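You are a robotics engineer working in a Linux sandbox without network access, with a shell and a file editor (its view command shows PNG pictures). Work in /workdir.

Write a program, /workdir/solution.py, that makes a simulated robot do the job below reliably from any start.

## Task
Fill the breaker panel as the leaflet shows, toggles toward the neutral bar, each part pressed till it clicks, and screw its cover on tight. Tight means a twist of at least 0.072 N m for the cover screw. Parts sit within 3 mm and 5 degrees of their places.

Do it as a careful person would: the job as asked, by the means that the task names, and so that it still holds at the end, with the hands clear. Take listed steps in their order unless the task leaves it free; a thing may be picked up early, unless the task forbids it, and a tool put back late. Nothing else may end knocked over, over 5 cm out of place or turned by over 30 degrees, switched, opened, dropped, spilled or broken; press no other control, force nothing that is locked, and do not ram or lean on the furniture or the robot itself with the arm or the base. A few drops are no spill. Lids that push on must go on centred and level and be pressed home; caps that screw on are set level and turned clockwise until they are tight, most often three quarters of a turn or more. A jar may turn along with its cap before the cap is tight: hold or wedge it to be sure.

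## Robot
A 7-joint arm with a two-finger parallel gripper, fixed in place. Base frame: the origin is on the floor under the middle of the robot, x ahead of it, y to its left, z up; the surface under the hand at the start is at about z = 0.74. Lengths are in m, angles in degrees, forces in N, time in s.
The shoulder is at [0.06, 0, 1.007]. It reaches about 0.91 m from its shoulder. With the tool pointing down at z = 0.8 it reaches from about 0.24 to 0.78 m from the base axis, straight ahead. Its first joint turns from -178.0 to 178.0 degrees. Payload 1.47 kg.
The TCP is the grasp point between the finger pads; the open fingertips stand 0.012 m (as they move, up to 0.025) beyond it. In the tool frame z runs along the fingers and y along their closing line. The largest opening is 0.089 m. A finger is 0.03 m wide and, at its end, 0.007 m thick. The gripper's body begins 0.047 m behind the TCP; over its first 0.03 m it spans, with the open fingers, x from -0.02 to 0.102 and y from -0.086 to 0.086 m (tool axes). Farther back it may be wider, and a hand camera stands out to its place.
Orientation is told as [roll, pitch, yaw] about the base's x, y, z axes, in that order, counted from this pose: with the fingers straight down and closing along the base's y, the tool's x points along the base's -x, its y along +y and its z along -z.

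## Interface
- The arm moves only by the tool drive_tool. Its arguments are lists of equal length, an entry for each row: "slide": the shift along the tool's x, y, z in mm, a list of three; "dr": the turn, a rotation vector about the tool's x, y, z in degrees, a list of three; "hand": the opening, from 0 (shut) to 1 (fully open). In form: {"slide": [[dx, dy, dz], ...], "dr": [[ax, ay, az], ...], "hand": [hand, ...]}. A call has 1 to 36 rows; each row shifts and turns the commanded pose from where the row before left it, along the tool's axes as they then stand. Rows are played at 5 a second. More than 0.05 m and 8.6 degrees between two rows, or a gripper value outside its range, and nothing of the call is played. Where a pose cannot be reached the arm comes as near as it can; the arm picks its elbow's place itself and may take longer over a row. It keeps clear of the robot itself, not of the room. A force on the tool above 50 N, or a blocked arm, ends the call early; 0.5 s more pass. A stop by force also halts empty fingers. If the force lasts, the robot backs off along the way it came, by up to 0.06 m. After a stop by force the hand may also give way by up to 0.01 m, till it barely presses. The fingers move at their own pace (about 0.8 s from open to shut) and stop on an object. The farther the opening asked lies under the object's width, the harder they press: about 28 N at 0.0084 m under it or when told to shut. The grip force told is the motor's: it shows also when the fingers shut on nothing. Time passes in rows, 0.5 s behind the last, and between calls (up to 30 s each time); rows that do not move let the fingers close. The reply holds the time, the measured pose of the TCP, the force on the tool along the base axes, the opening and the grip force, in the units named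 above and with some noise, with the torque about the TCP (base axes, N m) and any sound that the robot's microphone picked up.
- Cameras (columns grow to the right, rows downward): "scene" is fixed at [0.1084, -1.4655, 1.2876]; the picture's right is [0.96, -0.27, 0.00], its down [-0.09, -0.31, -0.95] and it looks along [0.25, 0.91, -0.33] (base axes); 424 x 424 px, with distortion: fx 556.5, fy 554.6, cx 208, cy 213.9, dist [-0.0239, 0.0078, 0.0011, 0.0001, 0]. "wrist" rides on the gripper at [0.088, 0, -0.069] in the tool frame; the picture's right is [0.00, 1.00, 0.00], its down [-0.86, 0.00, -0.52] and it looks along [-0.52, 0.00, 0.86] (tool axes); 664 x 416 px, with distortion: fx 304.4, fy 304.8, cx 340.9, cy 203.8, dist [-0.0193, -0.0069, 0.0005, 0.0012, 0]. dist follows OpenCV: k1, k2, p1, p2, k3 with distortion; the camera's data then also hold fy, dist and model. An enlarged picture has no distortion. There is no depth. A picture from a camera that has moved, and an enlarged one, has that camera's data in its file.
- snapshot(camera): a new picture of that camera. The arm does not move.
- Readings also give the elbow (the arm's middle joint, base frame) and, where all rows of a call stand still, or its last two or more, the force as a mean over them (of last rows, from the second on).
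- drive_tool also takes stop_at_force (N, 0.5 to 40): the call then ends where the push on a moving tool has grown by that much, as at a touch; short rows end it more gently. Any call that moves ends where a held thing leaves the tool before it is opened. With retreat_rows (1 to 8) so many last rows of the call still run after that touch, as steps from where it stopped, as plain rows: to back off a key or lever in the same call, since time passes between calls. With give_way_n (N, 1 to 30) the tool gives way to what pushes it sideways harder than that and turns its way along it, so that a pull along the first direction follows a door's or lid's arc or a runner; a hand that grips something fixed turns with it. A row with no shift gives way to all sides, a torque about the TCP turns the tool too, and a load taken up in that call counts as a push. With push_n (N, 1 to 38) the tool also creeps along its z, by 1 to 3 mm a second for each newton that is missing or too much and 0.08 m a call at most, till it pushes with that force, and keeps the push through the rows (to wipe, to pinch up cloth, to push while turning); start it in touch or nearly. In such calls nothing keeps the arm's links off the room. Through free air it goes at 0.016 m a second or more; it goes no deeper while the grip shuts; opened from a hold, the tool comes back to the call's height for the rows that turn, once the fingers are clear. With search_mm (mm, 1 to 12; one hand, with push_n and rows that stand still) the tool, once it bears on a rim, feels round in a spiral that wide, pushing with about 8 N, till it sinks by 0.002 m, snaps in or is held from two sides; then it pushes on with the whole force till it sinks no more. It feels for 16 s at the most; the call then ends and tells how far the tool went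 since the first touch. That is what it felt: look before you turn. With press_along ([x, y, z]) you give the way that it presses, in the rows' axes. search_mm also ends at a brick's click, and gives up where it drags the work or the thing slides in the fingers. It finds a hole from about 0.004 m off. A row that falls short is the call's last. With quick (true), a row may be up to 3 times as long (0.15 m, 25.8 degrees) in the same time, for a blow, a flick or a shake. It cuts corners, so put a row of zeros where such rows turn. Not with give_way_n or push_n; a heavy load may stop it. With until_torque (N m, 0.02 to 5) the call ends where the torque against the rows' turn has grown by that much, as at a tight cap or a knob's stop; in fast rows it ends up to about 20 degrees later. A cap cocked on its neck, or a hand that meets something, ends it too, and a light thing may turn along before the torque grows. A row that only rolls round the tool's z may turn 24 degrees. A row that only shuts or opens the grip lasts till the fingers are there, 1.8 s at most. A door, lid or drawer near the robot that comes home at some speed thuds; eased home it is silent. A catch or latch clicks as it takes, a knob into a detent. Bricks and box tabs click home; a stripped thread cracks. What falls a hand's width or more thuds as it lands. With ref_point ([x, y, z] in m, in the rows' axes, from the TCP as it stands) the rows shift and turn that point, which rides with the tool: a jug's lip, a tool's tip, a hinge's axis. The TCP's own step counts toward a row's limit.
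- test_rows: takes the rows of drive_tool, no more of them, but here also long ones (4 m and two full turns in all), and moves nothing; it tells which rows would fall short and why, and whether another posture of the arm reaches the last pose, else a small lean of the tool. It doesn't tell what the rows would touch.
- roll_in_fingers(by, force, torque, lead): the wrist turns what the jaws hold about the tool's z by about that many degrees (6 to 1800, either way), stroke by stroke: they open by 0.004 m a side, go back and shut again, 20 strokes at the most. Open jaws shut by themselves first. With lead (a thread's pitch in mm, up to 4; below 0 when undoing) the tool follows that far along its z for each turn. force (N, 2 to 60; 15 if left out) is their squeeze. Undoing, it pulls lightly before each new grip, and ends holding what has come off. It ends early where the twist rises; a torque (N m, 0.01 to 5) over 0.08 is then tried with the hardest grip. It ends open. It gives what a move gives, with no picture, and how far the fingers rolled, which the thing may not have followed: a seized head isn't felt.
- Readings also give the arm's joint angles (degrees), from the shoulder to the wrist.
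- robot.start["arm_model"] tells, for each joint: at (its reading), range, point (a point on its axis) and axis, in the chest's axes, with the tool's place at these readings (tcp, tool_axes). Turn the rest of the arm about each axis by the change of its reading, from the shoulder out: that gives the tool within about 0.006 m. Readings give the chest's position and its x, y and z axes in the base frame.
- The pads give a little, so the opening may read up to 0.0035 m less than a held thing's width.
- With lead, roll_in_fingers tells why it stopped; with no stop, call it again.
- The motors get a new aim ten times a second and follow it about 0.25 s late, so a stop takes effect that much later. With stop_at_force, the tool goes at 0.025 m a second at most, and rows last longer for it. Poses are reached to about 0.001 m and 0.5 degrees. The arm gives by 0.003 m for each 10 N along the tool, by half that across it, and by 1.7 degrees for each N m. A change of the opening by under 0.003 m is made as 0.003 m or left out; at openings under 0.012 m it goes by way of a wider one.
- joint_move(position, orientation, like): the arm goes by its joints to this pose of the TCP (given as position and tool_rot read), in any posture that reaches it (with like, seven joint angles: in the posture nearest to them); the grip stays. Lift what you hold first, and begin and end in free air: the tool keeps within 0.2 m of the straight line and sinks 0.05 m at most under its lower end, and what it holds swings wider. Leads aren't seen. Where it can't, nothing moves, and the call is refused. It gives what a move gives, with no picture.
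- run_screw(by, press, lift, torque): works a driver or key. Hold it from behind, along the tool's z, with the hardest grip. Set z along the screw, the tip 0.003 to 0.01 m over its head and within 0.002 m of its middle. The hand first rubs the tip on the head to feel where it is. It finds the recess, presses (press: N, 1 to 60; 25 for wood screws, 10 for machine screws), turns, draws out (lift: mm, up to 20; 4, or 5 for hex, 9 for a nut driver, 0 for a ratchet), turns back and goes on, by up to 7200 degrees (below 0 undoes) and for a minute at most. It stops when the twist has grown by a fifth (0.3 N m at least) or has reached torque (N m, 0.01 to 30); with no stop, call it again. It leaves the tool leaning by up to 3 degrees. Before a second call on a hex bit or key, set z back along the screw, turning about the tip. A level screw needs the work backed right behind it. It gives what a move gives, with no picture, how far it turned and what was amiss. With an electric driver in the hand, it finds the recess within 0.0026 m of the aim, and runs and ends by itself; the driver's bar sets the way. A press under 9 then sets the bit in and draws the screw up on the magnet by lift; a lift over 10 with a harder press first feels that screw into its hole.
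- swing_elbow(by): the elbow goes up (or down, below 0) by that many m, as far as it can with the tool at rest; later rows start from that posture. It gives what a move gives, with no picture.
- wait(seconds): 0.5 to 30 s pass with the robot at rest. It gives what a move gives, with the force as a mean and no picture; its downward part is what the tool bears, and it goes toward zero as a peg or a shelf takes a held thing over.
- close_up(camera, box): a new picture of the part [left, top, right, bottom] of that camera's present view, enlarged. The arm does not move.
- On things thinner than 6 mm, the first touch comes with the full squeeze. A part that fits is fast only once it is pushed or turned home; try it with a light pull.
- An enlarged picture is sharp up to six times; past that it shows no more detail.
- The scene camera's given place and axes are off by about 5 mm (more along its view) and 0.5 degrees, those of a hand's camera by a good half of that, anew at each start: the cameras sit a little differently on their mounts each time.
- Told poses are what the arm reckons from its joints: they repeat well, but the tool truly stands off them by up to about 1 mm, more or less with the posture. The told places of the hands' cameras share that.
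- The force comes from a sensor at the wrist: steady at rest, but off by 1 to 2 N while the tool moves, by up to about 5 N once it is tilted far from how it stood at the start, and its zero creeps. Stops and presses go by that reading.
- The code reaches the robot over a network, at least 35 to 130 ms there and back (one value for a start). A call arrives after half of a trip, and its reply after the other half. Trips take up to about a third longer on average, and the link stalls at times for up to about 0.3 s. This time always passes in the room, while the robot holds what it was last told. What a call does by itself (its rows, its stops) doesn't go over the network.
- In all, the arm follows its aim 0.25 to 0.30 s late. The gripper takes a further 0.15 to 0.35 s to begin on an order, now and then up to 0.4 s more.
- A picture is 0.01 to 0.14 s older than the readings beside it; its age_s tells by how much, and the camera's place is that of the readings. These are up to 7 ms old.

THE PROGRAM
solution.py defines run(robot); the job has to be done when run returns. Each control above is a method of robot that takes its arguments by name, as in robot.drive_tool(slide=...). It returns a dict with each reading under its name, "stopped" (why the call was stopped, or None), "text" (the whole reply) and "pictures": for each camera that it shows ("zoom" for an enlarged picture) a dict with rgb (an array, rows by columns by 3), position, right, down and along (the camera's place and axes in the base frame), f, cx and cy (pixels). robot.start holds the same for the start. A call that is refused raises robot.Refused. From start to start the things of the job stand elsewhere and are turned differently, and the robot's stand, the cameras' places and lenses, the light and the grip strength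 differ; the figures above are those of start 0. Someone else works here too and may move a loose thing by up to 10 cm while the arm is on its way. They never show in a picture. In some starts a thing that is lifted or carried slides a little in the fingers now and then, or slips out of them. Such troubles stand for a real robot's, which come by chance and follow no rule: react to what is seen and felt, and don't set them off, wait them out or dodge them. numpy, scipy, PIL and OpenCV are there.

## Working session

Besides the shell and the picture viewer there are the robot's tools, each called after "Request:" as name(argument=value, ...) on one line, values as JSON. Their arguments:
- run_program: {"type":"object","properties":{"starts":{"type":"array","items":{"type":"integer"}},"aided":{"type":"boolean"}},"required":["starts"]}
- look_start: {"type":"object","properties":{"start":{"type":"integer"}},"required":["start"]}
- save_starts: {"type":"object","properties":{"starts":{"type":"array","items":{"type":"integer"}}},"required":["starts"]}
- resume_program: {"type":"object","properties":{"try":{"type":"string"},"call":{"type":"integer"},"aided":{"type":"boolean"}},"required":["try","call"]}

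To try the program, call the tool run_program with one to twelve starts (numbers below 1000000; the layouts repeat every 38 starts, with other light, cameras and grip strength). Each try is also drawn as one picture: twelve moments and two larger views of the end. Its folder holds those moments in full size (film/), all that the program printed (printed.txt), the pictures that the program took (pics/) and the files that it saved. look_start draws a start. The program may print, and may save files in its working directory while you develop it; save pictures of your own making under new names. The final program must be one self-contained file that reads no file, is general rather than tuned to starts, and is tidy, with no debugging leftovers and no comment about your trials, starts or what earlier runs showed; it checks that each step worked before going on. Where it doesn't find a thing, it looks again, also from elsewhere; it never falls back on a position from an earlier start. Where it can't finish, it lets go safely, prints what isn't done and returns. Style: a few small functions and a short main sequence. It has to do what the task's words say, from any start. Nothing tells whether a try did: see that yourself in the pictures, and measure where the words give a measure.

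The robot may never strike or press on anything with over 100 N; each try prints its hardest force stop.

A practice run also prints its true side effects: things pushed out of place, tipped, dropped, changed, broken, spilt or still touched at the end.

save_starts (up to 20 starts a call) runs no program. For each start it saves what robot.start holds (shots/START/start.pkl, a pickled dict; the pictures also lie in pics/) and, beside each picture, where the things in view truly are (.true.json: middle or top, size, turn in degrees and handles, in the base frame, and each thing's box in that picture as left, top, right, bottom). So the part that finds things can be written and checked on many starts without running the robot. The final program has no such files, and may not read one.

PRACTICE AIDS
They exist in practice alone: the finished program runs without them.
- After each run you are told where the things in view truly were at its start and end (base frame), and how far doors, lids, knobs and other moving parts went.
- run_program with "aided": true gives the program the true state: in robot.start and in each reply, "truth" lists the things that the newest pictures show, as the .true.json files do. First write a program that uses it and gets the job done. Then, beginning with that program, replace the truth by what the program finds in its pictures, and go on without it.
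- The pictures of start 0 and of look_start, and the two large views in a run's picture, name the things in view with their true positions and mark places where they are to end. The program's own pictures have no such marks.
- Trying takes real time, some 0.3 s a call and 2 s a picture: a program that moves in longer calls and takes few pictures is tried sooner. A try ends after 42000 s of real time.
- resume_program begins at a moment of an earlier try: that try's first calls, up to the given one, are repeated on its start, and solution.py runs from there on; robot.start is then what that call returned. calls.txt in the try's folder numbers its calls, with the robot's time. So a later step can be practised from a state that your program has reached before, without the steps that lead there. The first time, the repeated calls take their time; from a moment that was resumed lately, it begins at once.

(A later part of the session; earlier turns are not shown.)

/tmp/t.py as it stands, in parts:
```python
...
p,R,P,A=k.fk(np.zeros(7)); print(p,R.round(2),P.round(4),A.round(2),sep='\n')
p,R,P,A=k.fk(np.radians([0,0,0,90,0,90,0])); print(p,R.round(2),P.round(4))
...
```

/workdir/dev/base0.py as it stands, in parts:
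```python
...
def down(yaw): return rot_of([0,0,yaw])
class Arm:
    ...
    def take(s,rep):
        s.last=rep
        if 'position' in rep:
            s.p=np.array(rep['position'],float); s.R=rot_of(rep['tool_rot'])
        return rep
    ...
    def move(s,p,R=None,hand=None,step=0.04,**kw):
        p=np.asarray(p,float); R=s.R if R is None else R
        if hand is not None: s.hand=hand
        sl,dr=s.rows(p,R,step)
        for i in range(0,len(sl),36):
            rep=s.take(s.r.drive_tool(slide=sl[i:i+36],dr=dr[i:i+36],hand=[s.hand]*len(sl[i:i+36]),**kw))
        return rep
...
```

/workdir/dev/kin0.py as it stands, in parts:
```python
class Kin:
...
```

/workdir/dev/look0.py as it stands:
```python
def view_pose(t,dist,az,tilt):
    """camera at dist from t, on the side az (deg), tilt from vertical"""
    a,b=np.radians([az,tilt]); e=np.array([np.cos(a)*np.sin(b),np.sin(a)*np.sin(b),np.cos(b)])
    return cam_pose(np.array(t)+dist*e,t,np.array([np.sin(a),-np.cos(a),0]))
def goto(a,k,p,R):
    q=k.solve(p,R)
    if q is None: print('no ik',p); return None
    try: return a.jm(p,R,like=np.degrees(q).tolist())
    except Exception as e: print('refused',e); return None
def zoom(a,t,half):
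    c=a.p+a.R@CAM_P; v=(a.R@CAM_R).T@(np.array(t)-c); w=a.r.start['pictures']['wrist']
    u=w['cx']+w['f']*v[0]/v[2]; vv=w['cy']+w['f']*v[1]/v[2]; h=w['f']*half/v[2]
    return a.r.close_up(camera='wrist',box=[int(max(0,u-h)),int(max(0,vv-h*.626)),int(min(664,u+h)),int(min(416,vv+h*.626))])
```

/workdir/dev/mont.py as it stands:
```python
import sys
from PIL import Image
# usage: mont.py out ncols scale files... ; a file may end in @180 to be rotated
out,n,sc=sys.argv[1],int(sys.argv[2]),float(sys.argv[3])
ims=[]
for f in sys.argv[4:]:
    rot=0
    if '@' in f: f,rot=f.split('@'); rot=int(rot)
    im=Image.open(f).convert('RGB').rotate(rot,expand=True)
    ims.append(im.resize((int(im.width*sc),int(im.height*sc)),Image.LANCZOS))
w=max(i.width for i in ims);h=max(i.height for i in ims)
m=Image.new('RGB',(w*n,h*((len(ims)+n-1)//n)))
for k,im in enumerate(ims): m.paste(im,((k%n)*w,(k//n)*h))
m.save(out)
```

View /tmp/a.png

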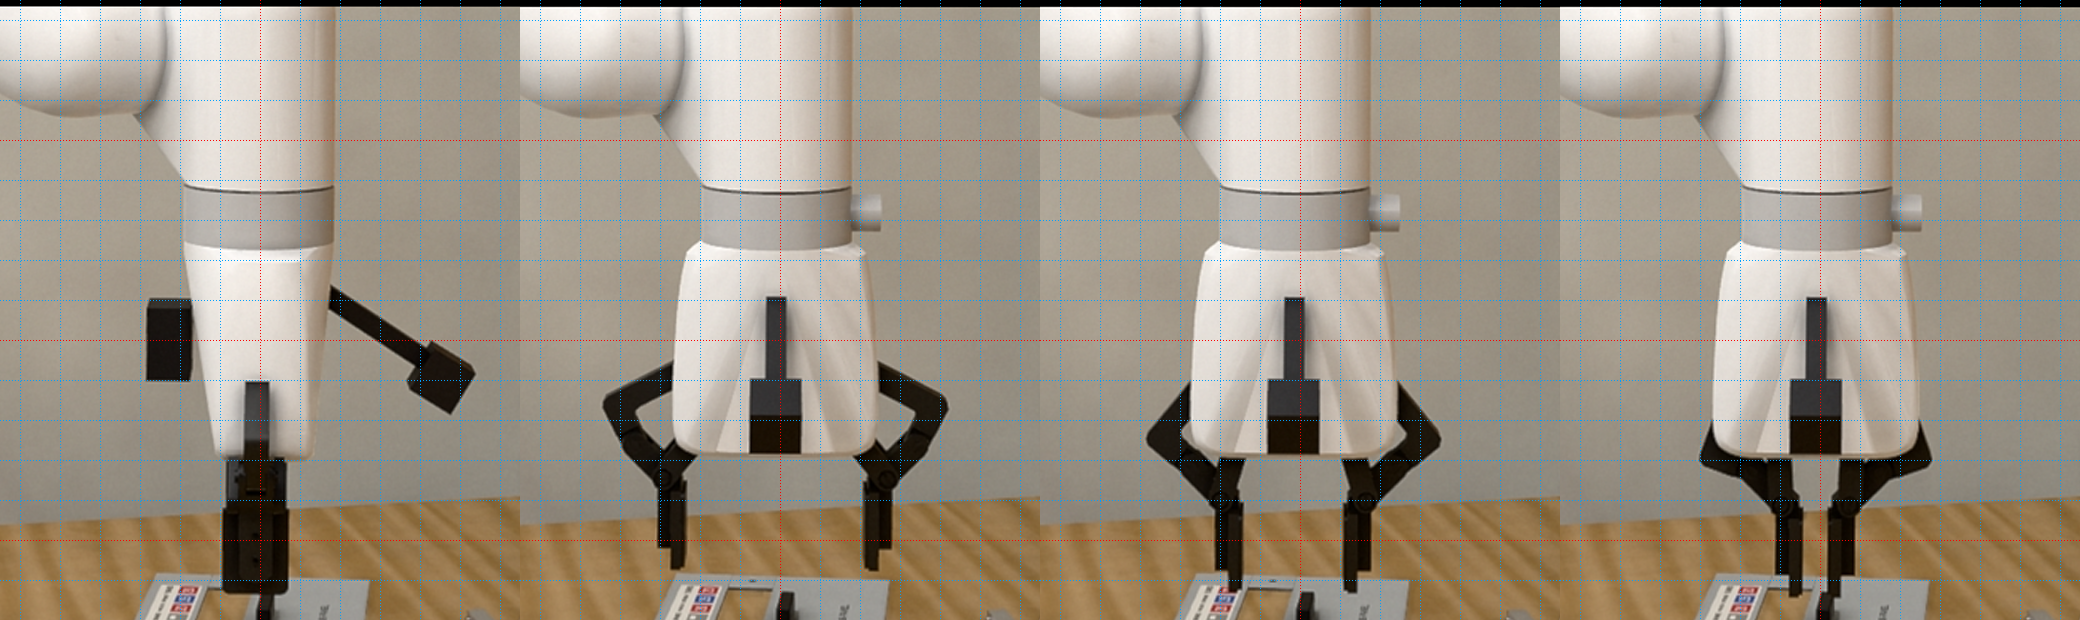

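```bash
cd /workdir
cat > dev/exp0.py <<'E'
def ext(w): return (12+np.sqrt(55**2-(35.465-(89-w*1000)/2)**2)-42.04)/1000
def Rz(a): return Rot.from_euler('z',a,degrees=True).as_matrix()
def say(tag,r):
    print(tag,'t',r['clock'],np.round(np.array(r['position'])*1000,1).tolist(),r['tool_rot'],'F',r.get('mean force',r['force']),'M',r['moment'],'w',r['grip_width'],r['grip_force'],
      [l for l in r['text'].split('\n') if not l.startswith(('clock','position','tool_rot','force','mean force','moment','grip_','joint','elbow','chest'))])
def grip(a,w,n=2):
    a.hand=w/.089; return a.take(a.r.drive_tool(slide=[[0,0,0]]*n,dr=[[0,0,0]]*n,hand=[a.hand]*n))
def fine(a,p,R,n=2):
    for i in range(n):
        r=a.move(p,R)
    return r
BOX=np.array([.5357,-.0298,.74]); BY=-0.23
def B(u,v,z): return BOX+Rz(BY)@np.array([u,v,z])/1000
E
cat dev/base0.py dev/kin0.py dev/look0.py dev/exp0.py > solution.py; cat >> solution.py <<'E'
def run(robot):
    a=Arm(robot);k=Kin(robot.start)
    h=np.array([.453,.23,.74])+Rz(-179.24)@np.array([0,-.0117,0]); R=down(90.76)
    p=h+[0,0,.010+ext(.012)]
    a.hand=.35
    say('go',goto(a,k,p+[0,0,.05],R))
    for i in range(3): say('zero',grip(a,.03))
    for i in range(3): say('corr',a.move(p+[0,0,.05],R))
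    for i in range(3): say('step',a.move(a.p+[.0003,0,0],R))
    say('dn',a.move(p,R,step=.01)); say('dn',a.move(p,R)); say('grip',grip(a,0))
    say('up',a.move(p+[0,0,.1],R,step=.02)); say('w',a.take(robot.wait(seconds=.5)))
    robot.snapshot(camera='wrist')
    R=down(180+BY); p=B(-37,0,52+10)+[0,0,ext(.012)]
    say('over',a.move(p+[0,0,.05],R)); say('over',a.move(p+[0,0,.01],R)); say('over',a.move(p+[0,0,.01],R))
    say('set',a.move(p-[0,0,.005],R,step=.002,stop_at_force=5)); say('open',grip(a,.018)); a.move(p+[0,0,.08])
    grip(a,.089)
    for s in (1,-1):
        t=B(0,110*s,55); p,R=view_pose(t,.2,0,0); goto(a,k,p,R); zoom(a,t,.035)
E
```

```text
(no output)
```

Request:
run_program(starts=[9])

```text
start 9: the program ran to its end; ended at 37 s after 27 calls; force stops 0; side effects: none; picture: runs/007_start9/film.png
truly, at the start (base frame, m): panel cover middle [0.453, 0.23, 0.75], turned -179.0 degrees; fifteen amp breaker middle [0.624, -0.488, 0.752], turned 89.0 degrees; twenty amp breaker middle [0.347, 0.041, 0.752], turned 47.0 degrees; thirty amp breaker middle [0.401, -0.44, 0.752], turned 23.0 degrees; blank filler middle [0.493, -0.224, 0.77], turned -93.0 degrees; twenty amp breaker middle [0.334, -0.432, 0.752], turned 103.0 degrees; fifteen amp breaker middle [0.33, -0.081, 0.752], turned 108.0 degrees; twenty amp breaker middle [0.671, -0.021, 0.752], turned -144.0 degrees; neutral bar middle [0.656, 0.196, 0.746], turned -163.0 degrees; cover screw middle [0.659, -0.231, 0.744], turned -164.0 degrees; cover screw middle [0.352, -0.196, 0.743], turned -169.0 degrees
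truly, at the end (base frame, m): panel cover middle [0.47, 0.234, 0.75], turned -179.0 degrees; fifteen amp breaker middle [0.624, -0.488, 0.752], turned 89.0 degrees; twenty amp breaker middle [0.347, 0.041, 0.752], turned 47.0 degrees; thirty amp breaker middle [0.401, -0.44, 0.752], turned 23.0 degrees; blank filler middle [0.493, -0.224, 0.77], turned -93.0 degrees; twenty amp breaker middle [0.334, -0.432, 0.752], turned 103.0 degrees; fifteen amp breaker middle [0.33, -0.081, 0.752], turned 108.0 degrees; twenty amp breaker middle [0.671, -0.021, 0.752], turned -144.0 degrees; neutral bar middle [0.656, 0.196, 0.746], turned -163.0 degrees; cover screw middle [0.659, -0.231, 0.744], turned -164.0 degrees; cover screw middle [0.352, -0.196, 0.743], turned -169.0 degrees; cross screwdriver middle [0.596, -0.289, 0.755], turned -86.0 degrees; breaker panel leaflet middle [0.843, -0.093, 0.873], turned -94.0 degrees
go t 3.2 [452.8, 241.3, 824.7] [-0.1, 0.4, 90.7] F [0.6, 0.1, 0.3] M [-0.02, 0.09, 0.0] w 0.0888 0.0 []
zero t 5.0 [452.9, 241.2, 824.9] [-0.1, 0.3, 90.7] F [0.44, 0.01, 0.09] M [0.01, 0.03, 0.0] w 0.0305 0.1 []
zero t 6.0 [452.9, 241.2, 824.9] [-0.1, 0.3, 90.7] F [0.41, 0.01, 0.08] M [0.0, 0.08, 0.0] w 0.0305 0.0 []
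zero t 7.0 [452.9, 241.2, 824.9] [-0.1, 0.3, 90.7] F [0.41, -0.02, 0.12] M [0.01, 0.07, 0.0] w 0.0305 0.0 []
corr t 7.9 [452.8, 242.1, 825.0] [0.1, -0.4, 90.6] F [0.0, -0.2, -0.1] M [0.03, 0.0, 0.01] w 0.0305 0.1 []
corr t 8.7 [452.6, 242.3, 825.1] [0.0, 0.2, 91.0] F [0.2, 0.3, -0.3] M [-0.04, 0.02, 0.01] w 0.0305 0.0 []
corr t 9.5 [452.7, 241.8, 825.2] [0.0, 0.0, 90.9] F [-0.1, 0.2, 0.1] M [-0.04, -0.02, 0.0] w 0.0305 0.1 []
step t 10.4 [454.0, 241.2, 825.1] [0.0, 0.0, 90.4] F [0.0, -0.2, 0.1] M [0.02, 0.0, 0.0] w 0.0305 0.1 []
step t 11.2 [454.0, 241.3, 825.1] [0.0, 0.0, 91.0] F [0.1, 0.0, 0.2] M [0.0, 0.02, 0.0] w 0.0305 0.0 []
step t 12.0 [454.0, 241.3, 825.1] [0.0, 0.0, 90.9] F [-0.1, 0.0, 0.1] M [-0.01, -0.01, 0.0] w 0.0305 0.0 []
dn t 15.0 [456.0, 242.3, 785.8] [-0.1, -0.4, 90.5] F [-5.8, -4.6, 25.8] M [-0.05, 0.57, 0.02] w 0.0292 5.3 []
dn t 15.8 [455.7, 242.6, 785.7] [-0.1, -0.1, 90.8] F [-6.4, -8.4, 41.3] M [-0.24, 0.61, -0.02] w 0.0289 5.3 []
grip t 17.6 [458.1, 247.1, 785.5] [-1.2, -0.5, 90.8] F [-4.16, -4.13, 39.24] M [-0.01, -0.03, 0.01] w 0.0 22.5 ['stopped in row 1: the held thing left the tool; the commanded pose is now the measured one']
up t 19.4 [453.7, 241.9, 874.3] [0.0, -0.1, 90.8] F [-0.2, 0.0, -0.1] M [-0.01, -0.03, 0.0] w 0.0 21.9 []
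w t 20.6 [453.6, 241.8, 873.9] [0.1, -0.1, 90.8] F [-0.23, 0.01, -0.16] M [0.01, -0.04, 0.0] w 0.0 21.8 []
over t 23.7 [497.9, -30.2, 877.5] [-0.2, 0.0, 179.9] F [0.0, -0.2, 0.6] M [0.01, 0.0, 0.0] w 0.0 21.7 []
over t 24.7 [499.3, -29.5, 836.7] [0.1, 0.0, 179.7] F [0.0, -0.1, 0.5] M [-0.01, -0.01, 0.0] w 0.0 21.6 []
over t 25.6 [498.1, -29.2, 837.6] [0.2, 0.1, 179.7] F [-0.1, 0.2, 0.3] M [-0.03, -0.01, 0.0] w 0.0 21.6 []
set t 27.8 [499.9, -29.9, 822.1] [0.2, 0.1, 179.7] F [0.0, 0.0, 0.2] M [0.0, 0.01, 0.0] w 0.0 22.0 []
open t 29.2 [499.5, -29.8, 821.9] [-0.1, -0.3, 179.7] F [-0.07, 0.09, 0.19] M [-0.05, -0.02, 0.0] w 0.0181 0.1 []
```

```bash
cd /workdir; cat dev/base0.py dev/kin0.py dev/look0.py dev/exp0.py > solution.py; cat >> solution.py <<'E'
def run(robot):
    a=Arm(robot);k=Kin(robot.start)
    p=np.array([.5,0.05,.9]); R=down(90)
    goto(a,k,p,R); cp=p.copy()
    def step(d,n=1,z=0):
        nonlocal cp
        d=np.array(d,float); cp=cp+d/1000
        r=a.take(robot.drive_tool(slide=[(R.T@d/n).tolist()]*n+[[0,0,0]]*z,dr=[[0,0,0]]*(n+z),hand=[1]*(n+z)))
        print(d.tolist(),n,z,'err',((a.p-cp)*1000).round(1).tolist(),np.degrees(Rot.from_matrix(a.R@R.T).as_rotvec()).round(1).tolist(),r['joint angles'])
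    step([0,0,0]);step([0,0,0])
    for i in range(8): step([.3,0,0])
    for i in range(6): step([-.3,0,0])
    step([0,0,0])
    for i in range(5): step([0,.3,0])
    for i in range(3): step([0,0,-10],2)
    for i in range(3): step([0,0,-10],8)
    for i in range(3): step([0,0,10],2,4)
    for i in range(4): step([0,0,-1],1,2)
    for i in range(2): step([20,0,0],2);step([-20,0,0],2)
E
```

```text
(no output)
```

Request:
run_program(starts=[9])

```text
start 9: the program ran to its end; ended at 45 s after 40 calls; force stops 0; side effects: none; picture: runs/008_start9/film.png
truly, at the start (base frame, m): panel cover middle [0.453, 0.23, 0.75], turned -179.0 degrees; fifteen amp breaker middle [0.624, -0.488, 0.752], turned 89.0 degrees; twenty amp breaker middle [0.347, 0.041, 0.752], turned 47.0 degrees; thirty amp breaker middle [0.401, -0.44, 0.752], turned 23.0 degrees; blank filler middle [0.493, -0.224, 0.77], turned -93.0 degrees; twenty amp breaker middle [0.334, -0.432, 0.752], turned 103.0 degrees; fifteen amp breaker middle [0.33, -0.081, 0.752], turned 108.0 degrees; twenty amp breaker middle [0.671, -0.021, 0.752], turned -144.0 degrees; neutral bar middle [0.656, 0.196, 0.746], turned -163.0 degrees; cover screw middle [0.659, -0.231, 0.744], turned -164.0 degrees; cover screw middle [0.352, -0.196, 0.743], turned -169.0 degrees
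truly, at the end (base frame, m): panel cover middle [0.453, 0.23, 0.75], turned -179.0 degrees; fifteen amp breaker middle [0.624, -0.488, 0.752], turned 89.0 degrees; twenty amp breaker middle [0.347, 0.041, 0.752], turned 47.0 degrees; thirty amp breaker middle [0.401, -0.44, 0.752], turned 23.0 degrees; blank filler middle [0.493, -0.224, 0.77], turned -93.0 degrees; twenty amp breaker middle [0.334, -0.432, 0.752], turned 103.0 degrees; fifteen amp breaker middle [0.33, -0.081, 0.752], turned 108.0 degrees; twenty amp breaker middle [0.671, -0.021, 0.752], turned -144.0 degrees; neutral bar middle [0.656, 0.196, 0.746], turned -163.0 degrees; cover screw middle [0.352, -0.196, 0.743], turned -169.0 degrees; cross screwdriver middle [0.596, -0.289, 0.755], turned -86.0 degrees; breaker panel leaflet middle [0.843, -0.093, 0.873], turned -94.0 degrees
0.1, 0.0, 0.0] [-0.7, -0.1, 7.2, 128.8, -0.1, 51.3, 96.6]
[-0.3, 0.0, 0.0] 1 0 err [0.4, 0.1, -0.2] [-0.1, 0.0, 0.0] [-0.7, -0.1, 7.2, 128.8, -0.1, 51.3, 96.6]
[0.0, 0.0, 0.0] 1 0 err [0.4, 0.1, -0.2] [-0.1, 0.0, 0.0] [-0.7, -0.1, 7.2, 128.8, -0.1, 51.3, 96.6]
[0.0, 0.3, 0.0] 1 0 err [0.4, -0.2, -0.2] [-0.1, 0.0, 0.0] [-0.7, -0.1, 7.2, 128.8, -0.1, 51.3, 96.6]
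[0.0, 0.3, 0.0] 1 0 err [0.4, -0.5, -0.2] [-0.1, 0.0, 0.0] [-0.7, -0.1, 7.2, 128.8, -0.1, 51.3, 96.6]
[0.0, 0.3, 0.0] 1 0 err [0.4, -0.8, -0.2] [-0.1, 0.0, 0.0] [-0.7, -0.1, 7.2, 128.8, -0.1, 51.3, 96.6]
[0.0, 0.3, 0.0] 1 0 err [-0.1, 0.7, -0.5] [-0.1, 0.0, 0.0] [-0.6, -0.1, 7.3, 128.8, -0.1, 51.3, 96.8]
[0.0, 0.3, 0.0] 1 0 err [-0.1, 0.3, -0.4] [-0.1, 0.0, 0.0] [-0.6, -0.1, 7.3, 128.8, 0.0, 51.3, 96.8]
[0.0, 0.0, -10.0] 2 0 err [-0.2, 0.3, 0.2] [-0.1, 0.0, 0.0] [-0.6, 0.7, 7.3, 129.6, -0.2, 49.8, 96.9]
[0.0, 0.0, -10.0] 2 0 err [-0.4, 0.2, -0.2] [-0.1, 0.1, -0.0] [-0.5, 1.7, 7.3, 130.3, -0.4, 48.0, 97.0]
[0.0, 0.0, -10.0] 2 0 err [-0.2, 0.2, -0.6] [-0.1, 0.0, 0.0] [-0.5, 2.8, 7.2, 131.0, -0.6, 46.3, 97.2]
[0.0, 0.0, -10.0] 8 0 err [0.3, 0.4, 0.1] [-0.1, 0.0, 0.0] [-0.5, 3.9, 7.2, 131.5, -0.8, 44.7, 97.3]
[0.0, 0.0, -10.0] 8 0 err [0.3, 0.2, 1.0] [-0.1, 0.0, 0.0] [-0.4, 4.9, 7.2, 131.9, -1.0, 43.2, 97.5]
[0.0, 0.0, -10.0] 8 0 err [-0.1, 0.2, 0.7] [-0.1, 0.0, 0.0] [-0.4, 6.0, 7.1, 132.5, -1.2, 41.5, 97.7]
[0.0, 0.0, 10.0] 2 4 err [-0.1, 0.1, 1.0] [-0.1, 0.0, 0.0] [-0.4, 4.8, 7.1, 132.0, -0.9, 43.2, 97.5]
[0.0, 0.0, 10.0] 2 4 err [-0.3, 0.2, 0.8] [-0.1, 0.0, 0.0] [-0.4, 3.7, 7.1, 131.5, -0.7, 44.8, 97.3]
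[0.0, 0.0, 10.0] 2 4 err [-0.5, -0.1, 0.9] [-0.1, 0.0, 0.0] [-0.4, 2.6, 7.1, 131.0, -0.5, 46.5, 97.1]
[0.0, 0.0, -1.0] 1 2 err [-0.6, 0.1, 0.9] [-0.1, 0.0, 0.0] [-0.4, 2.7, 7.1, 131.0, -0.5, 46.3, 97.1]
[0.0, 0.0, -1.0] 1 2 err [-0.7, -0.1, 1.0] [-0.1, 0.0, 0.0] [-0.4, 2.8, 7.1, 131.1, -0.6, 46.2, 97.2]
[0.0, 0.0, -1.0] 1 2 err [-0.5, 0.1, 0.8] [-0.1, 0.0, 0.0] [-0.4, 2.9, 7.1, 131.2, -0.6, 46.0, 97.2]
[0.0, 0.0, -1.0] 1 2 err [0.3, -0.5, 1.0] [-0.1, 0.0, 0.0] [-0.4, 3.1, 7.1, 131.1, -0.6, 45.9, 97.1]
[20.0, 0.0, 0.0] 2 0 err [0.2, -0.1, 1.7] [-0.1, 0.0, -0.1] [-0.4, 6.5, 6.9, 126.7, -1.1, 46.9, 97.3]
[-20.0, 0.0, 0.0] 2 0 err [0.2, 0.3, 1.2] [-0.1, 0.0, 0.0] [-0.3, 3.1, 7.0, 131.1, -0.6, 45.8, 97.2]
[20.0, 0.0, 0.0] 2 0 err [0.2, -0.5, 1.4] [-0.1, 0.0, -0.1] [-0.3, 6.5, 6.8, 126.7, -1.1, 46.9, 97.2]
[-20.0, 0.0, 0.0] 2 0 err [-0.5, -0.0, 1.4] [-0.1, 0.0, 0.0] [-0.2, 2.9, 6.9, 131.3, -0.6, 45.8, 97.1]
```

```bash
cd /workdir; head -16 runs/008*/printed.txt
```

```text
[0.0, 0.0, 0.0] 1 0 err [-0.3, 0.0, -0.2] [-0.1, 0.0, 0.0] [-0.7, -0.3, 7.2, 129.1, 0.0, 51.3, 96.6]
[0.0, 0.0, 0.0] 1 0 err [-0.4, 0.0, -0.1] [-0.1, 0.0, 0.0] [-0.7, -0.3, 7.2, 129.1, 0.0, 51.3, 96.6]
[0.3, 0.0, 0.0] 1 0 err [0.3, -0.6, -0.2] [-0.1, 0.0, 0.0] [-0.7, -0.2, 7.2, 128.9, 0.0, 51.3, 96.5]
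[0.3, 0.0, 0.0] 1 0 err [0.0, -0.6, -0.2] [-0.1, 0.0, 0.0] [-0.7, -0.2, 7.2, 128.9, 0.0, 51.3, 96.5]
[0.3, 0.0, 0.0] 1 0 err [0.0, 0.5, -0.1] [-0.1, 0.0, 0.0] [-0.7, -0.1, 7.2, 128.8, -0.1, 51.3, 96.6]
[0.3, 0.0, 0.0] 1 0 err [-0.3, 0.4, -0.1] [-0.1, 0.0, 0.0] [-0.7, -0.1, 7.2, 128.8, -0.1, 51.3, 96.6]
[0.3, 0.0, 0.0] 1 0 err [0.3, -0.4, -0.4] [-0.1, 0.0, 0.0] [-0.7, 0.1, 7.2, 128.6, -0.1, 51.4, 96.5]
[0.3, 0.0, 0.0] 1 0 err [-0.1, -0.4, -0.4] [-0.1, 0.0, 0.0] [-0.7, 0.1, 7.2, 128.6, -0.1, 51.4, 96.6]
[0.3, 0.0, 0.0] 1 0 err [-0.4, -0.4, -0.4] [-0.1, 0.0, 0.0] [-0.7, 0.1, 7.2, 128.6, -0.1, 51.4, 96.6]
[0.3, 0.0, 0.0] 1 0 err [-0.7, -0.4, -0.4] [-0.1, 0.0, 0.0] [-0.7, 0.1, 7.2, 128.6, -0.1, 51.4, 96.6]
[-0.3, 0.0, 0.0] 1 0 err [-0.4, -0.4, -0.4] [-0.1, 0.0, 0.0] [-0.7, 0.1, 7.2, 128.6, -0.1, 51.4, 96.6]
[-0.3, 0.0, 0.0] 1 0 err [-0.1, -0.4, -0.4] [-0.1, 0.0, 0.0] [-0.7, 0.1, 7.2, 128.6, -0.1, 51.4, 96.6]
[-0.3, 0.0, 0.0] 1 0 err [0.2, -0.4, -0.4] [-0.1, 0.0, 0.0] [-0.7, 0.1, 7.2, 128.6, -0.1, 51.4, 96.6]
[-0.3, 0.0, 0.0] 1 0 err [0.5, -0.4, -0.4] [-0.1, 0.0, 0.0] [-0.7, 0.1, 7.2, 128.6, -0.1, 51.4, 96.6]
[-0.3, 0.0, 0.0] 1 0 err [0.0, 0.2, -0.3] [-0.1, 0.0, 0.0] [-0.7, -0.1, 7.2, 128.8, -0.1, 51.3, 96.6]
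[-0.3, 0.0, 0.0] 1 0 err [0.4, 0.1, -0.2] [-0.1, 0.0, 0.0] [-0.7, -0.1, 7.2, 128.8, -0.1, 51.3, 96.6]
```

```bash
cd /workdir
mkdir -p src; cat > src/a_geom.py <<'E'
"""Fills a breaker panel as its leaflet shows and screws the cover on.

Lengths are in millimetres, angles in degrees; a pose is a 4x4 matrix in the base frame.
"""
import itertools

import cv2
import numpy as np
from scipy import ndimage
from scipy.optimize import least_squares
from scipy.spatial.transform import Rotation

TABLE = 740.0
UP = np.array([0.0, 0.0, 1.0])


class Trouble(Exception):
    """A step did not work."""


# ---------------------------------------------------------------- geometry

def unit(v):
    return np.asarray(v, float) / np.linalg.norm(v)


def shift(x=0.0, y=0.0, z=0.0):
    T = np.eye(4)
    T[:3, 3] = x, y, z
    return T


def turn(x=0.0, y=0.0, z=0.0):
    """The pose turned by a rotation vector."""
    T = np.eye(4)
    T[:3, :3] = cv2.Rodrigues(np.radians([float(x), float(y), float(z)]))[0]
    return T


def frame(origin, y, z):
    """The pose at origin with its z axis along z and its y axis nearest to y."""
    T = shift(*origin)
    T[:3, 2] = unit(z)
    T[:3, 0] = unit(np.cross(y, z))
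    T[:3, 1] = np.cross(T[:3, 2], T[:3, 0])
    return T


def inv(T):
    return np.linalg.inv(T)


def at(T, points):
    return np.asarray(points, float) @ T[:3, :3].T + T[:3, 3]


def rotvec(T):
    return np.degrees(Rotation.from_matrix(T[:3, :3]).as_rotvec())


def heading(v):
    return np.degrees(np.arctan2(v[1], v[0]))


def gap(A, B):
    """Distance and angle between two poses."""
    return np.linalg.norm(A[:3, 3] - B[:3, 3]), np.linalg.norm(rotvec(inv(A) @ B))


def between(A, B, step=40.0, angle=8.0):
    """Poses on the straight way from A (left out) to B."""
    length, swing = gap(A, B)
    n = max(1, int(np.ceil(max(length / step, swing / angle))))
    spin, way = rotvec(inv(A) @ B), B[:3, 3] - A[:3, 3]
    return [shift(*way * k / n) @ A @ turn(*spin * k / n) for k in range(1, n + 1)]


DOWN = turn(y=180)


def tip_reach(width):
    """How far the fingertips stand beyond the TCP at an opening."""
    return np.sqrt(55.0 ** 2 - (width / 2 - 9.0) ** 2) - 30.0
E
cat > dev/arm1.py <<'E'
class Kinematics:
    def __init__(self, start):
        model = start["arm_model"]
        chest = shift(*np.multiply(start["chest position"], 1000))
        chest[:3, :3] = np.transpose(start["chest axes"])
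        self.zero = np.radians(model["at"])
        self.low, self.high = np.radians(model["range"]).T + [[0.08], [-0.08]]
        self.points = at(chest, np.multiply(model["point"], 1000))
        self.axes = np.array([unit(chest[:3, :3] @ a) for a in model["axis"]])
        self.tool = chest @ frame(np.multiply(model["tcp"], 1000), *model["tool_axes"][1:])

    def forward(self, q):
        R, t = np.eye(3), np.zeros(3)
        points, axes = np.zeros((7, 3)), np.zeros((7, 3))
        for i, change in enumerate(q - self.zero):
            points[i], axes[i] = R @ self.points[i] + t, R @ self.axes[i]
            R = R @ cv2.Rodrigues(self.axes[i] * change)[0]
            t = points[i] - R @ self.points[i]
        T = shift(*t)
        T[:3, :3] = R
        return T @ self.tool, points, axes

    def follow(self, goal, q, relax=0):
        rest = q
        for step in range(relax + 25):
            T, points, axes = self.forward(q)
            error = np.r_[(goal - T)[:3, 3] / 1000, 0.25 * cv2.Rodrigues(goal[:3, :3] @ T[:3, :3].T)[0].ravel()]
            if step >= relax and np.abs(error).max() < 3e-4:
                return q
            J = np.vstack([np.cross(axes, T[:3, 3] - points).T / 1000, 0.25 * axes.T])
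            Ji = J.T @ np.linalg.inv(J @ J.T + (1e-5 + 0.02 * error @ error) * np.eye(6))
            change = Ji @ error + (step < relax) * 0.4 * (np.eye(7) - Ji @ J) @ (rest - q)
            q = np.clip(q + change * min(1, 0.5 / (np.abs(change).max() + 1e-9)), self.low, self.high)
        return None

    def posture(self, goal):
        wrist = at(goal, [0, 0, -200]) - self.points[0]
        swing = np.arctan2(wrist[1], wrist[0])
        side = np.array([-np.sin(swing), np.cos(swing), 0])
        roll = np.arctan2(-goal[:3, 0] @ side, -goal[:3, 1] @ side)
        for last in (roll, roll - np.sign(roll) * 2 * np.pi):
            q = self.follow(goal, np.array([swing, 0, 0, 1.7, 0, 1.6, np.clip(last, -2.8, 2.8)]), relax=8)
            if q is not None:
                return q
        return None


class Arm:
    def __init__(self, robot):
        self.robot, self.kin = robot, Kinematics(robot.start)
        self.read(robot.start)
        self.aim, self.opening = self.pose, self.width

    def read(self, reply):
        self.reply = reply
        self.pose = shift(*np.multiply(reply["position"], 1000))
        self.pose[:3, :3] = Rotation.from_euler("xyz", reply["tool_rot"], degrees=True).as_matrix() @ DOWN[:3, :3]
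        self.width = reply["grip_width"] * 1000
        self.force = np.array(reply.get("mean force", reply["force"]))
        self.joints = np.radians(reply["joint angles"])
        return reply

    def drive(self, poses, **options):
        for first in range(0, len(poses), 36):
            slides, turns = [], []
            for goal in poses[first:first + 36]:
                step = inv(self.aim) @ goal
                slides.append(step[:3, 3].round(1).tolist())
                turns.append(rotvec(step).round(1).tolist())
                self.aim = self.aim @ shift(*slides[-1]) @ turn(*turns[-1])
            reply = self.read(self.robot.drive_tool(slide=slides, dr=turns, hand=[min(1, self.opening / 89)] * len(slides), **options))
            if reply["stopped"] or "push_n" in options or "give_way_n" in options:
                self.aim = self.pose
                break
        return reply

    def move(self, goal, step=40.0, angle=8.0, **options):
        return self.drive(between(self.aim, goal, step, angle), **options)

    def grip(self, opening):
        self.opening = opening
        return self.drive([self.aim] * 2)

    def jump(self, goal, q=None):
        q = self.kin.posture(goal) if q is None else q
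        angles = Rotation.from_matrix((goal @ DOWN)[:3, :3]).as_euler("xyz", degrees=True)
        r = self.read(self.robot.joint_move(position=(goal[:3, 3] / 1000).tolist(), orientation=angles.tolist(), like=np.degrees(q).tolist()))
        self.aim = goal
        return r
E
cat > dev/exp1.py <<'E'
def say(tag,r,a=None):
    print(tag,'t',r['clock'],np.round(np.array(r['position'])*1000,1).tolist(),r['tool_rot'],'F',r.get('mean force',r['force']),'M',r['moment'],'w',r['grip_width'],r['grip_force'],r['stopped'],
      [l for l in r['text'].split('\n') if not l.startswith(('clock','position','tool_rot','force','mean force','moment','grip_','joint','elbow','chest'))])
BOX=shift(535.7,-29.8,740)@turn(z=-.23)
CAM=frame([88,0,-69],[-.8562,0,-.5166],[-.5166,0,.8562])
def view(t,dist,az,tilt):
    return shift(*t)@turn(z=az)@turn(y=tilt)@shift(z=dist)@frame([0,0,0],[-1,0,0],[0,0,-1])@inv(CAM)
def zoom(a,t,half):
    v=at(inv(a.pose@CAM),t); w=a.robot.start['pictures']['wrist'] if 'wrist' in a.robot.start['pictures'] else dict(cx=335,cy=205,f=304)
    u=w['cx']+w['f']*v[0]/v[2]; vv=w['cy']+w['f']*v[1]/v[2]; h=w['f']*half/v[2]
    return a.robot.close_up(camera='wrist',box=[int(max(0,u-h)),int(max(0,vv-h*.626)),int(min(664,u+h)),int(min(416,vv+h*.626))])
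def szoom(a,t,half,sc):
    v=np.array([sc['right'],sc['down'],sc['along']])@(np.array(t)/1000-sc['position'])
    u=sc['cx']+sc['f']*v[0]/v[2]; w=sc['cy']+sc['f']*v[1]/v[2]; h=sc['f']*half/1000/v[2]
    a.robot.close_up(camera='scene',box=[int(u-h),int(w-h),int(u+h),int(w+h)])
def up(z): return shift(z=z)
E
cat src/a_geom.py dev/arm1.py dev/exp1.py > solution.py; cat >> solution.py <<'E'
def run(robot):
    a=Arm(robot); sc=robot.start['pictures']['scene']
    C=shift(453,229.7,740)@turn(z=-179.24); G=shift(0,-12,11+tip_reach(12))@DOWN
    a.grip(30)
    say('go',a.jump(up(50)@C@G)); say('dn',a.move(C@G,10)); say('grip',a.grip(0))
    say('up',a.move(up(100)@C@G,20)); say('w',a.grip(0))
    C2=BOX@shift(-25,0,52)@turn(z=-90)
    say('over',a.move(up(50)@C2@G)); say('over',a.move(up(6)@C2@G))
    say('set',a.move(up(-5)@C2@G,2,stop_at_force=6)); say('open',a.grip(18)); a.move(up(80)@C2@G)
    a.grip(89)
    for s in (1,-1):
        t=at(BOX,[0,110*s,55]); a.jump(view(t,200,0,0)); zoom(a,t,35)
    # screw: head centre, direction head->tip
    head=np.array([352+4.9,-196-4.9,744.7]); d=unit([-12.3,12.1,0])
    G=frame(head+d*(-12.5)+[0,0,tip_reach(9)-4.7+1.5],np.cross(UP,d),-UP)
    if G[:3,0]@d>0: G=G@turn(z=180)
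    a.grip(22); say('go',a.jump(up(40)@G)); zoom(a,head,35)
    say('touch',a.move(up(-5)@G,3,stop_at_force=2)); say('lift',a.move(up(.6)@a.pose)); zoom(a,head,35)
    say('grip',a.grip(0)); zoom(a,head,35); S=inv(a.pose)@frame(head,np.cross(UP,d),-d*np.cos(.17)+UP*np.sin(.17)); print(S.round(2).tolist())
    say('up',a.move(up(120)@a.aim,20)); zoom(a,at(a.pose,S[:3,3]),35)
E
```

```text
(no output)
```

Request:
run_program(starts=[9])

```text
start 9: the program ran to its end; ended at 39 s after 26 calls; force stops 0; side effects: panel screw1 is still touched; picture: runs/009_start9/film.png
truly, at the start (base frame, m): panel cover middle [0.453, 0.23, 0.75], turned -179.0 degrees; fifteen amp breaker middle [0.624, -0.488, 0.752], turned 89.0 degrees; twenty amp breaker middle [0.347, 0.041, 0.752], turned 47.0 degrees; thirty amp breaker middle [0.401, -0.44, 0.752], turned 23.0 degrees; blank filler middle [0.493, -0.224, 0.77], turned -93.0 degrees; twenty amp breaker middle [0.334, -0.432, 0.752], turned 103.0 degrees; fifteen amp breaker middle [0.33, -0.081, 0.752], turned 108.0 degrees; twenty amp breaker middle [0.671, -0.021, 0.752], turned -144.0 degrees; neutral bar middle [0.656, 0.196, 0.746], turned -163.0 degrees; cover screw middle [0.659, -0.231, 0.744], turned -164.0 degrees; cover screw middle [0.352, -0.196, 0.743], turned -169.0 degrees
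truly, at the end (base frame, m): panel cover middle [0.512, -0.03, 0.802], turned -90.0 degrees; fifteen amp breaker middle [0.624, -0.488, 0.752], turned 89.0 degrees; twenty amp breaker middle [0.347, 0.041, 0.752], turned 47.0 degrees; thirty amp breaker middle [0.401, -0.44, 0.752], turned 23.0 degrees; blank filler middle [0.493, -0.224, 0.77], turned -93.0 degrees; twenty amp breaker middle [0.334, -0.432, 0.752], turned 103.0 degrees; fifteen amp breaker middle [0.33, -0.081, 0.752], turned 108.0 degrees; twenty amp breaker middle [0.671, -0.021, 0.752], turned -144.0 degrees; neutral bar middle [0.656, 0.196, 0.746], turned -163.0 degrees; cover screw middle [0.352, -0.195, 0.864], turned -169.0 degrees; cross screwdriver middle [0.596, -0.289, 0.755], turned -86.0 degrees
go t 4.9 [452.8, 242.0, 825.3] [0.0, -0.1, -179.4] F [0.0, -0.1, 0.2] M [0.02, 0.0, 0.01] w 0.0305 0.2 None []
dn t 6.6 [452.4, 241.2, 776.0] [0.0, -0.2, -179.5] F [0.1, -0.1, 0.2] M [0.01, 0.01, 0.0] w 0.0305 0.0 None []
grip t 8.2 [452.7, 241.4, 776.1] [0.0, -0.1, -179.4] F [-0.03, 0.12, 0.38] M [-0.04, 0.23, 0.07] w 0.0119 27.9 None []
up t 9.8 [452.1, 241.5, 876.0] [0.0, -0.2, -179.5] F [0.0, -0.1, -3.3] M [0.04, 0.0, 0.0] w 0.0119 28.6 None []
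w t 10.8 [452.4, 241.7, 876.1] [0.0, -0.1, -179.5] F [0.08, -0.17, -3.28] M [0.04, 0.02, 0.0] w 0.0119 28.0 None []
over t 13.9 [498.8, -29.6, 877.9] [-0.1, 0.0, -90.3] F [-0.7, -0.4, -3.5] M [0.04, -0.08, 0.0] w 0.0119 28.0 None []
over t 14.9 [498.5, -29.9, 834.1] [0.0, 0.0, -90.5] F [-0.3, -0.3, -3.1] M [0.04, 0.0, 0.0] w 0.0119 27.5 None []
set t 16.7 [498.6, -30.0, 828.0] [0.0, 0.0, -90.5] F [-0.1, 0.1, -2.8] M [-0.02, 0.0, 0.0] w 0.0119 27.8 stopped in row 6: the force on the tool changed by as much as was asked; the commanded pose now lies on the row's line, as far along as the tool got ["stopped in row 6: the force on the tool changed by as much as was asked; the commanded pose now lies on the row's line, as far along as the tool got"]
open t 18.1 [498.9, -30.0, 828.0] [0.0, 0.0, -90.5] F [-0.18, 0.16, -0.42] M [-0.01, 0.01, 0.0] w 0.0175 0.0 None []
go t 31.1 [365.6, -210.2, 806.5] [-0.1, 0.1, 135.6] F [0.1, 0.1, 0.2] M [-0.02, 0.02, 0.0] w 0.0216 0.0 None []
touch t 34.9 [366.1, -210.1, 765.1] [-0.1, 0.0, 135.7] F [0.1, 0.2, 1.2] M [0.0, 0.06, 0.0] w 0.0216 0.1 stopped in row 15: the force on the tool changed by as much as was asked; the commanded pose now lies on the row's line, as far along as the tool got ["stopped in row 15: the force on the tool changed by as much as was asked; the commanded pose now lies on the row's line, as far along as the tool got"]
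lift t 35.8 [366.0, -210.1, 765.1] [-0.1, 0.1, 135.7] F [0.2, 0.0, 0.3] M [0.0, 0.02, 0.01] w 0.0216 0.1 None []
grip t 37.3 [366.0, -210.1, 765.1] [-0.1, 0.1, 135.5] F [0.03, 0.09, 0.08] M [-0.02, 0.02, 0.0] w 0.0089 27.4 None []
[[-0.17, -0.0, 0.99, -12.97], [-0.0, 1.0, 0.0, -0.15], [-0.99, -0.0, -0.17, 20.38], [0.0, 0.0, 0.0, 1.0]]
up t 39.2 [365.8, -209.6, 885.7] [-0.1, 0.1, 135.5] F [0.0, 0.0, -0.1] M [0.0, 0.0, 0.0] w 0.0089 27.9 None []
```

```bash
cd /workdir; P=$(ls -d runs/009*)/pics; python3 dev/mont.py /tmp/a.png 3 .8 $(ls $P/*zoom.png); tail -3 runs/009*/calls.txt
```

```text
24 37.4 s close_up
25 39.2 s drive_tool
26 39.4 s close_up
```

View /tmp/a.png

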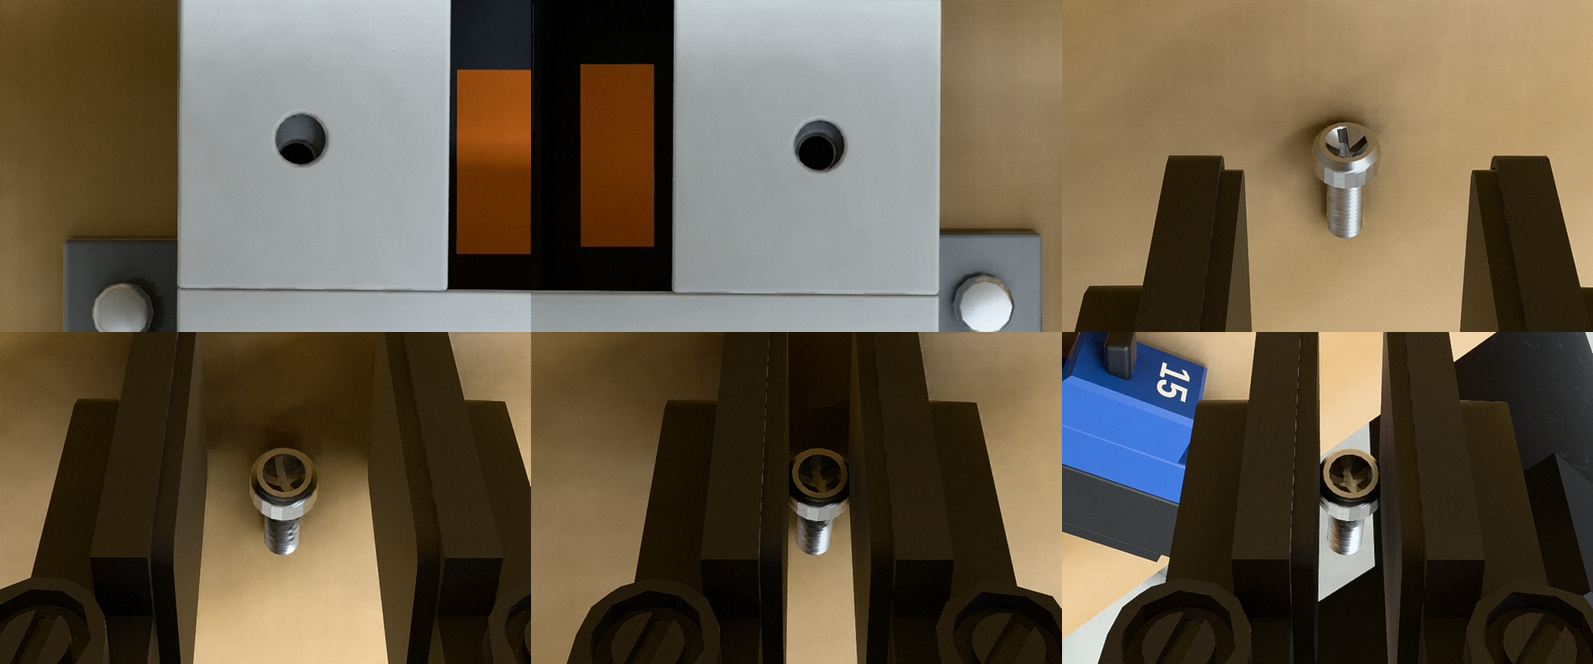

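```bash
cd /workdir; cat src/a_geom.py dev/arm1.py dev/exp1.py > solution.py; cat >> solution.py <<'E'
def run(robot):
    a=Arm(robot); a.opening=0
    sc=dict(); 
    S=frame([-12.97,-.15,20.38],[0,1,0],[.99,0,-.17])
    H=BOX@shift(0.3,-110,55)
    for az in range(0,360,30):
        T=H@turn(z=az)@shift(z=16)@inv(S); q=a.kin.posture(T)
        print(az,T[:3,2].round(2),None if q is None else (np.degrees(q).round(),a.kin.forward(q)[1][[3,5],2].round()))
    T=H@turn(z=-120)@shift(z=16)@inv(S)
    say('go',a.jump(up(80)@T)); say('dn',a.move(up(5)@T,20)); zoom(a,H[:3,3]+[0,0,8],30); print((a.pose-up(5)@T)[:3,3])
    say('in',a.move(up(-12)@T,1,stop_at_force=2)); zoom(a,H[:3,3]+[0,0,8],30); print((a.pose-T)[:3,3]); robot.snapshot(camera='scene')
    say('open',a.grip(18)); zoom(a,H[:3,3]+[0,0,8],30)
    a.move(up(60)@T,10)
    t=H[:3,3]; a.jump(view(t,200,-90,50)); zoom(a,t,30)
E
```

```text
(no output)
```

Request:
resume_program(try="runs/009_start9", call=25)

```text
start 9: the program crashed; ended at 40 s after 1 calls; force stops 0; side effects: panel screw1 is still touched; picture: runs/010_start9/film.png
truly, at the start (base frame, m): panel cover middle [0.453, 0.23, 0.75], turned -179.0 degrees; fifteen amp breaker middle [0.624, -0.488, 0.752], turned 89.0 degrees; twenty amp breaker middle [0.347, 0.041, 0.752], turned 47.0 degrees; thirty amp breaker middle [0.401, -0.44, 0.752], turned 23.0 degrees; blank filler middle [0.493, -0.224, 0.77], turned -93.0 degrees; twenty amp breaker middle [0.334, -0.432, 0.752], turned 103.0 degrees; fifteen amp breaker middle [0.33, -0.081, 0.752], turned 108.0 degrees; twenty amp breaker middle [0.671, -0.021, 0.752], turned -144.0 degrees; neutral bar middle [0.656, 0.196, 0.746], turned -163.0 degrees; cover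 screw middle [0.659, -0.231, 0.744], turned -164.0 degrees; cover screw middle [0.352, -0.196, 0.743], turned -169.0 degrees
truly, at the end (base frame, m): panel cover middle [0.512, -0.03, 0.802], turned -90.0 degrees; fifteen amp breaker middle [0.624, -0.488, 0.752], turned 89.0 degrees; twenty amp breaker middle [0.347, 0.041, 0.752], turned 47.0 degrees; thirty amp breaker middle [0.401, -0.44, 0.752], turned 23.0 degrees; blank filler middle [0.493, -0.224, 0.77], turned -93.0 degrees; twenty amp breaker middle [0.334, -0.432, 0.752], turned 103.0 degrees; fifteen amp breaker middle [0.33, -0.081, 0.752], turned 108.0 degrees; twenty amp breaker middle [0.671, -0.021, 0.752], turned -144.0 degrees; neutral bar middle [0.656, 0.196, 0.746], turned -163.0 degrees; cover screw middle [0.352, -0.195, 0.864], turned -169.0 degrees; cross screwdriver middle [0.596, -0.289, 0.755], turned -86.0 degrees
0 [-0.99  0.   -0.17] None
30 [-0.86 -0.49 -0.17] None
60 [-0.5  -0.85 -0.17] (array([ 18.,  58., -12.,  78., -45., 104., 141.]), array([1117.,  928.]))
90 [-0.   -0.99 -0.17] (array([ 23.,  40., -10., 113., -69.,  83., 151.]), array([1200.,  935.]))
120 [ 0.49 -0.86 -0.17] (array([   5.,   25.,    6.,  139., -106.,   78.,  164.]), array([1250.,  941.]))
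150 [ 0.85 -0.5  -0.17] None
180 [ 0.99 -0.   -0.17] None
210 [ 0.86  0.49 -0.17] (array([ -41.,   26.,   -4.,  137.,  103.,   78., -163.]), array([1247.,  941.]))
240 [ 0.5   0.85 -0.17] (array([ -55.,   41.,   10.,  111.,   67.,   84., -150.]), array([1195.,  934.]))
270 [ 0.    0.99 -0.17] (array([ -50.,   60.,   13.,   75.,   44.,  106., -141.]), array([1108.,  927.]))
300 [-0.49  0.86 -0.17] None
330 [-0.85  0.5  -0.17] None
Traceback (most recent call last):
  File "solution.py", line 198, in run
    say('go',a.jump(up(80)@T)); say('dn',a.move(up(5)@T,20)); zoom(a,H[:3,3]+[0,0,8],30); print((a.pose-up(5)@T)[:3,3])
             ~~~~~~^^^^^^^^^^
  File "solution.py", line 170, in jump
    r = self.read(self.robot.joint_move(position=(goal[:3, 3] / 1000).tolist(), orientation=angles.tolist(), like=np.degrees(q).tolist()))
                  ~~~~~~~~~~~~~~~~~~~~~^^^^^^^^^^^^^^^^^^^^^^^^^^^^^^^^^^^^^^^^^^^^^^^^^^^^^^^^^^^^^^^^^^^^^^^^^^^^^^^^^^^^^^^^^^^^^^^^^^
Refused: it found no way there; nothing moved
```

```bash
cd /workdir; P=$(ls -d runs/010*)/pics; ls $P | grep png; head -12 runs/010*/printed.txt; python3 dev/mont.py /tmp/a.png 3 .8 $(ls $P/*zoom.png | tail -4) $(ls $P/*scene.png | tail -1); tail -3 runs/010*/calls.txt
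```

```text
0 [-0.99  0.   -0.17] None
30 [-0.86 -0.49 -0.17] None
60 [-0.5  -0.85 -0.17] (array([ 18.,  58., -12.,  78., -45., 104., 141.]), array([1117.,  928.]))
90 [-0.   -0.99 -0.17] (array([ 23.,  40., -10., 113., -69.,  83., 151.]), array([1200.,  935.]))
120 [ 0.49 -0.86 -0.17] (array([   5.,   25.,    6.,  139., -106.,   78.,  164.]), array([1250.,  941.]))
150 [ 0.85 -0.5  -0.17] None
180 [ 0.99 -0.   -0.17] None
210 [ 0.86  0.49 -0.17] (array([ -41.,   26.,   -4.,  137.,  103.,   78., -163.]), array([1247.,  941.]))
240 [ 0.5   0.85 -0.17] (array([ -55.,   41.,   10.,  111.,   67.,   84., -150.]), array([1195.,  934.]))
270 [ 0.    0.99 -0.17] (array([ -50.,   60.,   13.,   75.,   44.,  106., -141.]), array([1108.,  927.]))
300 [-0.49  0.86 -0.17] None
330 [-0.85  0.5  -0.17] None
23 37.3 s drive_tool
24 37.4 s close_up
25 39.2 s drive_toolls: cannot access 'runs/010_start9/pics': No such file or directory
ls: cannot access 'runs/010_start9/pics/*zoom.png': No such file or directory
ls: cannot access 'runs/010_start9/pics/*scene.png': No such file or directory
Traceback (most recent call last):
  File "/workdir/dev/mont.py", line 11, in <module>
    w=max(i.width for i in ims);h=max(i.height for i in ims)
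ValueError: max() iterable argument is empty
```

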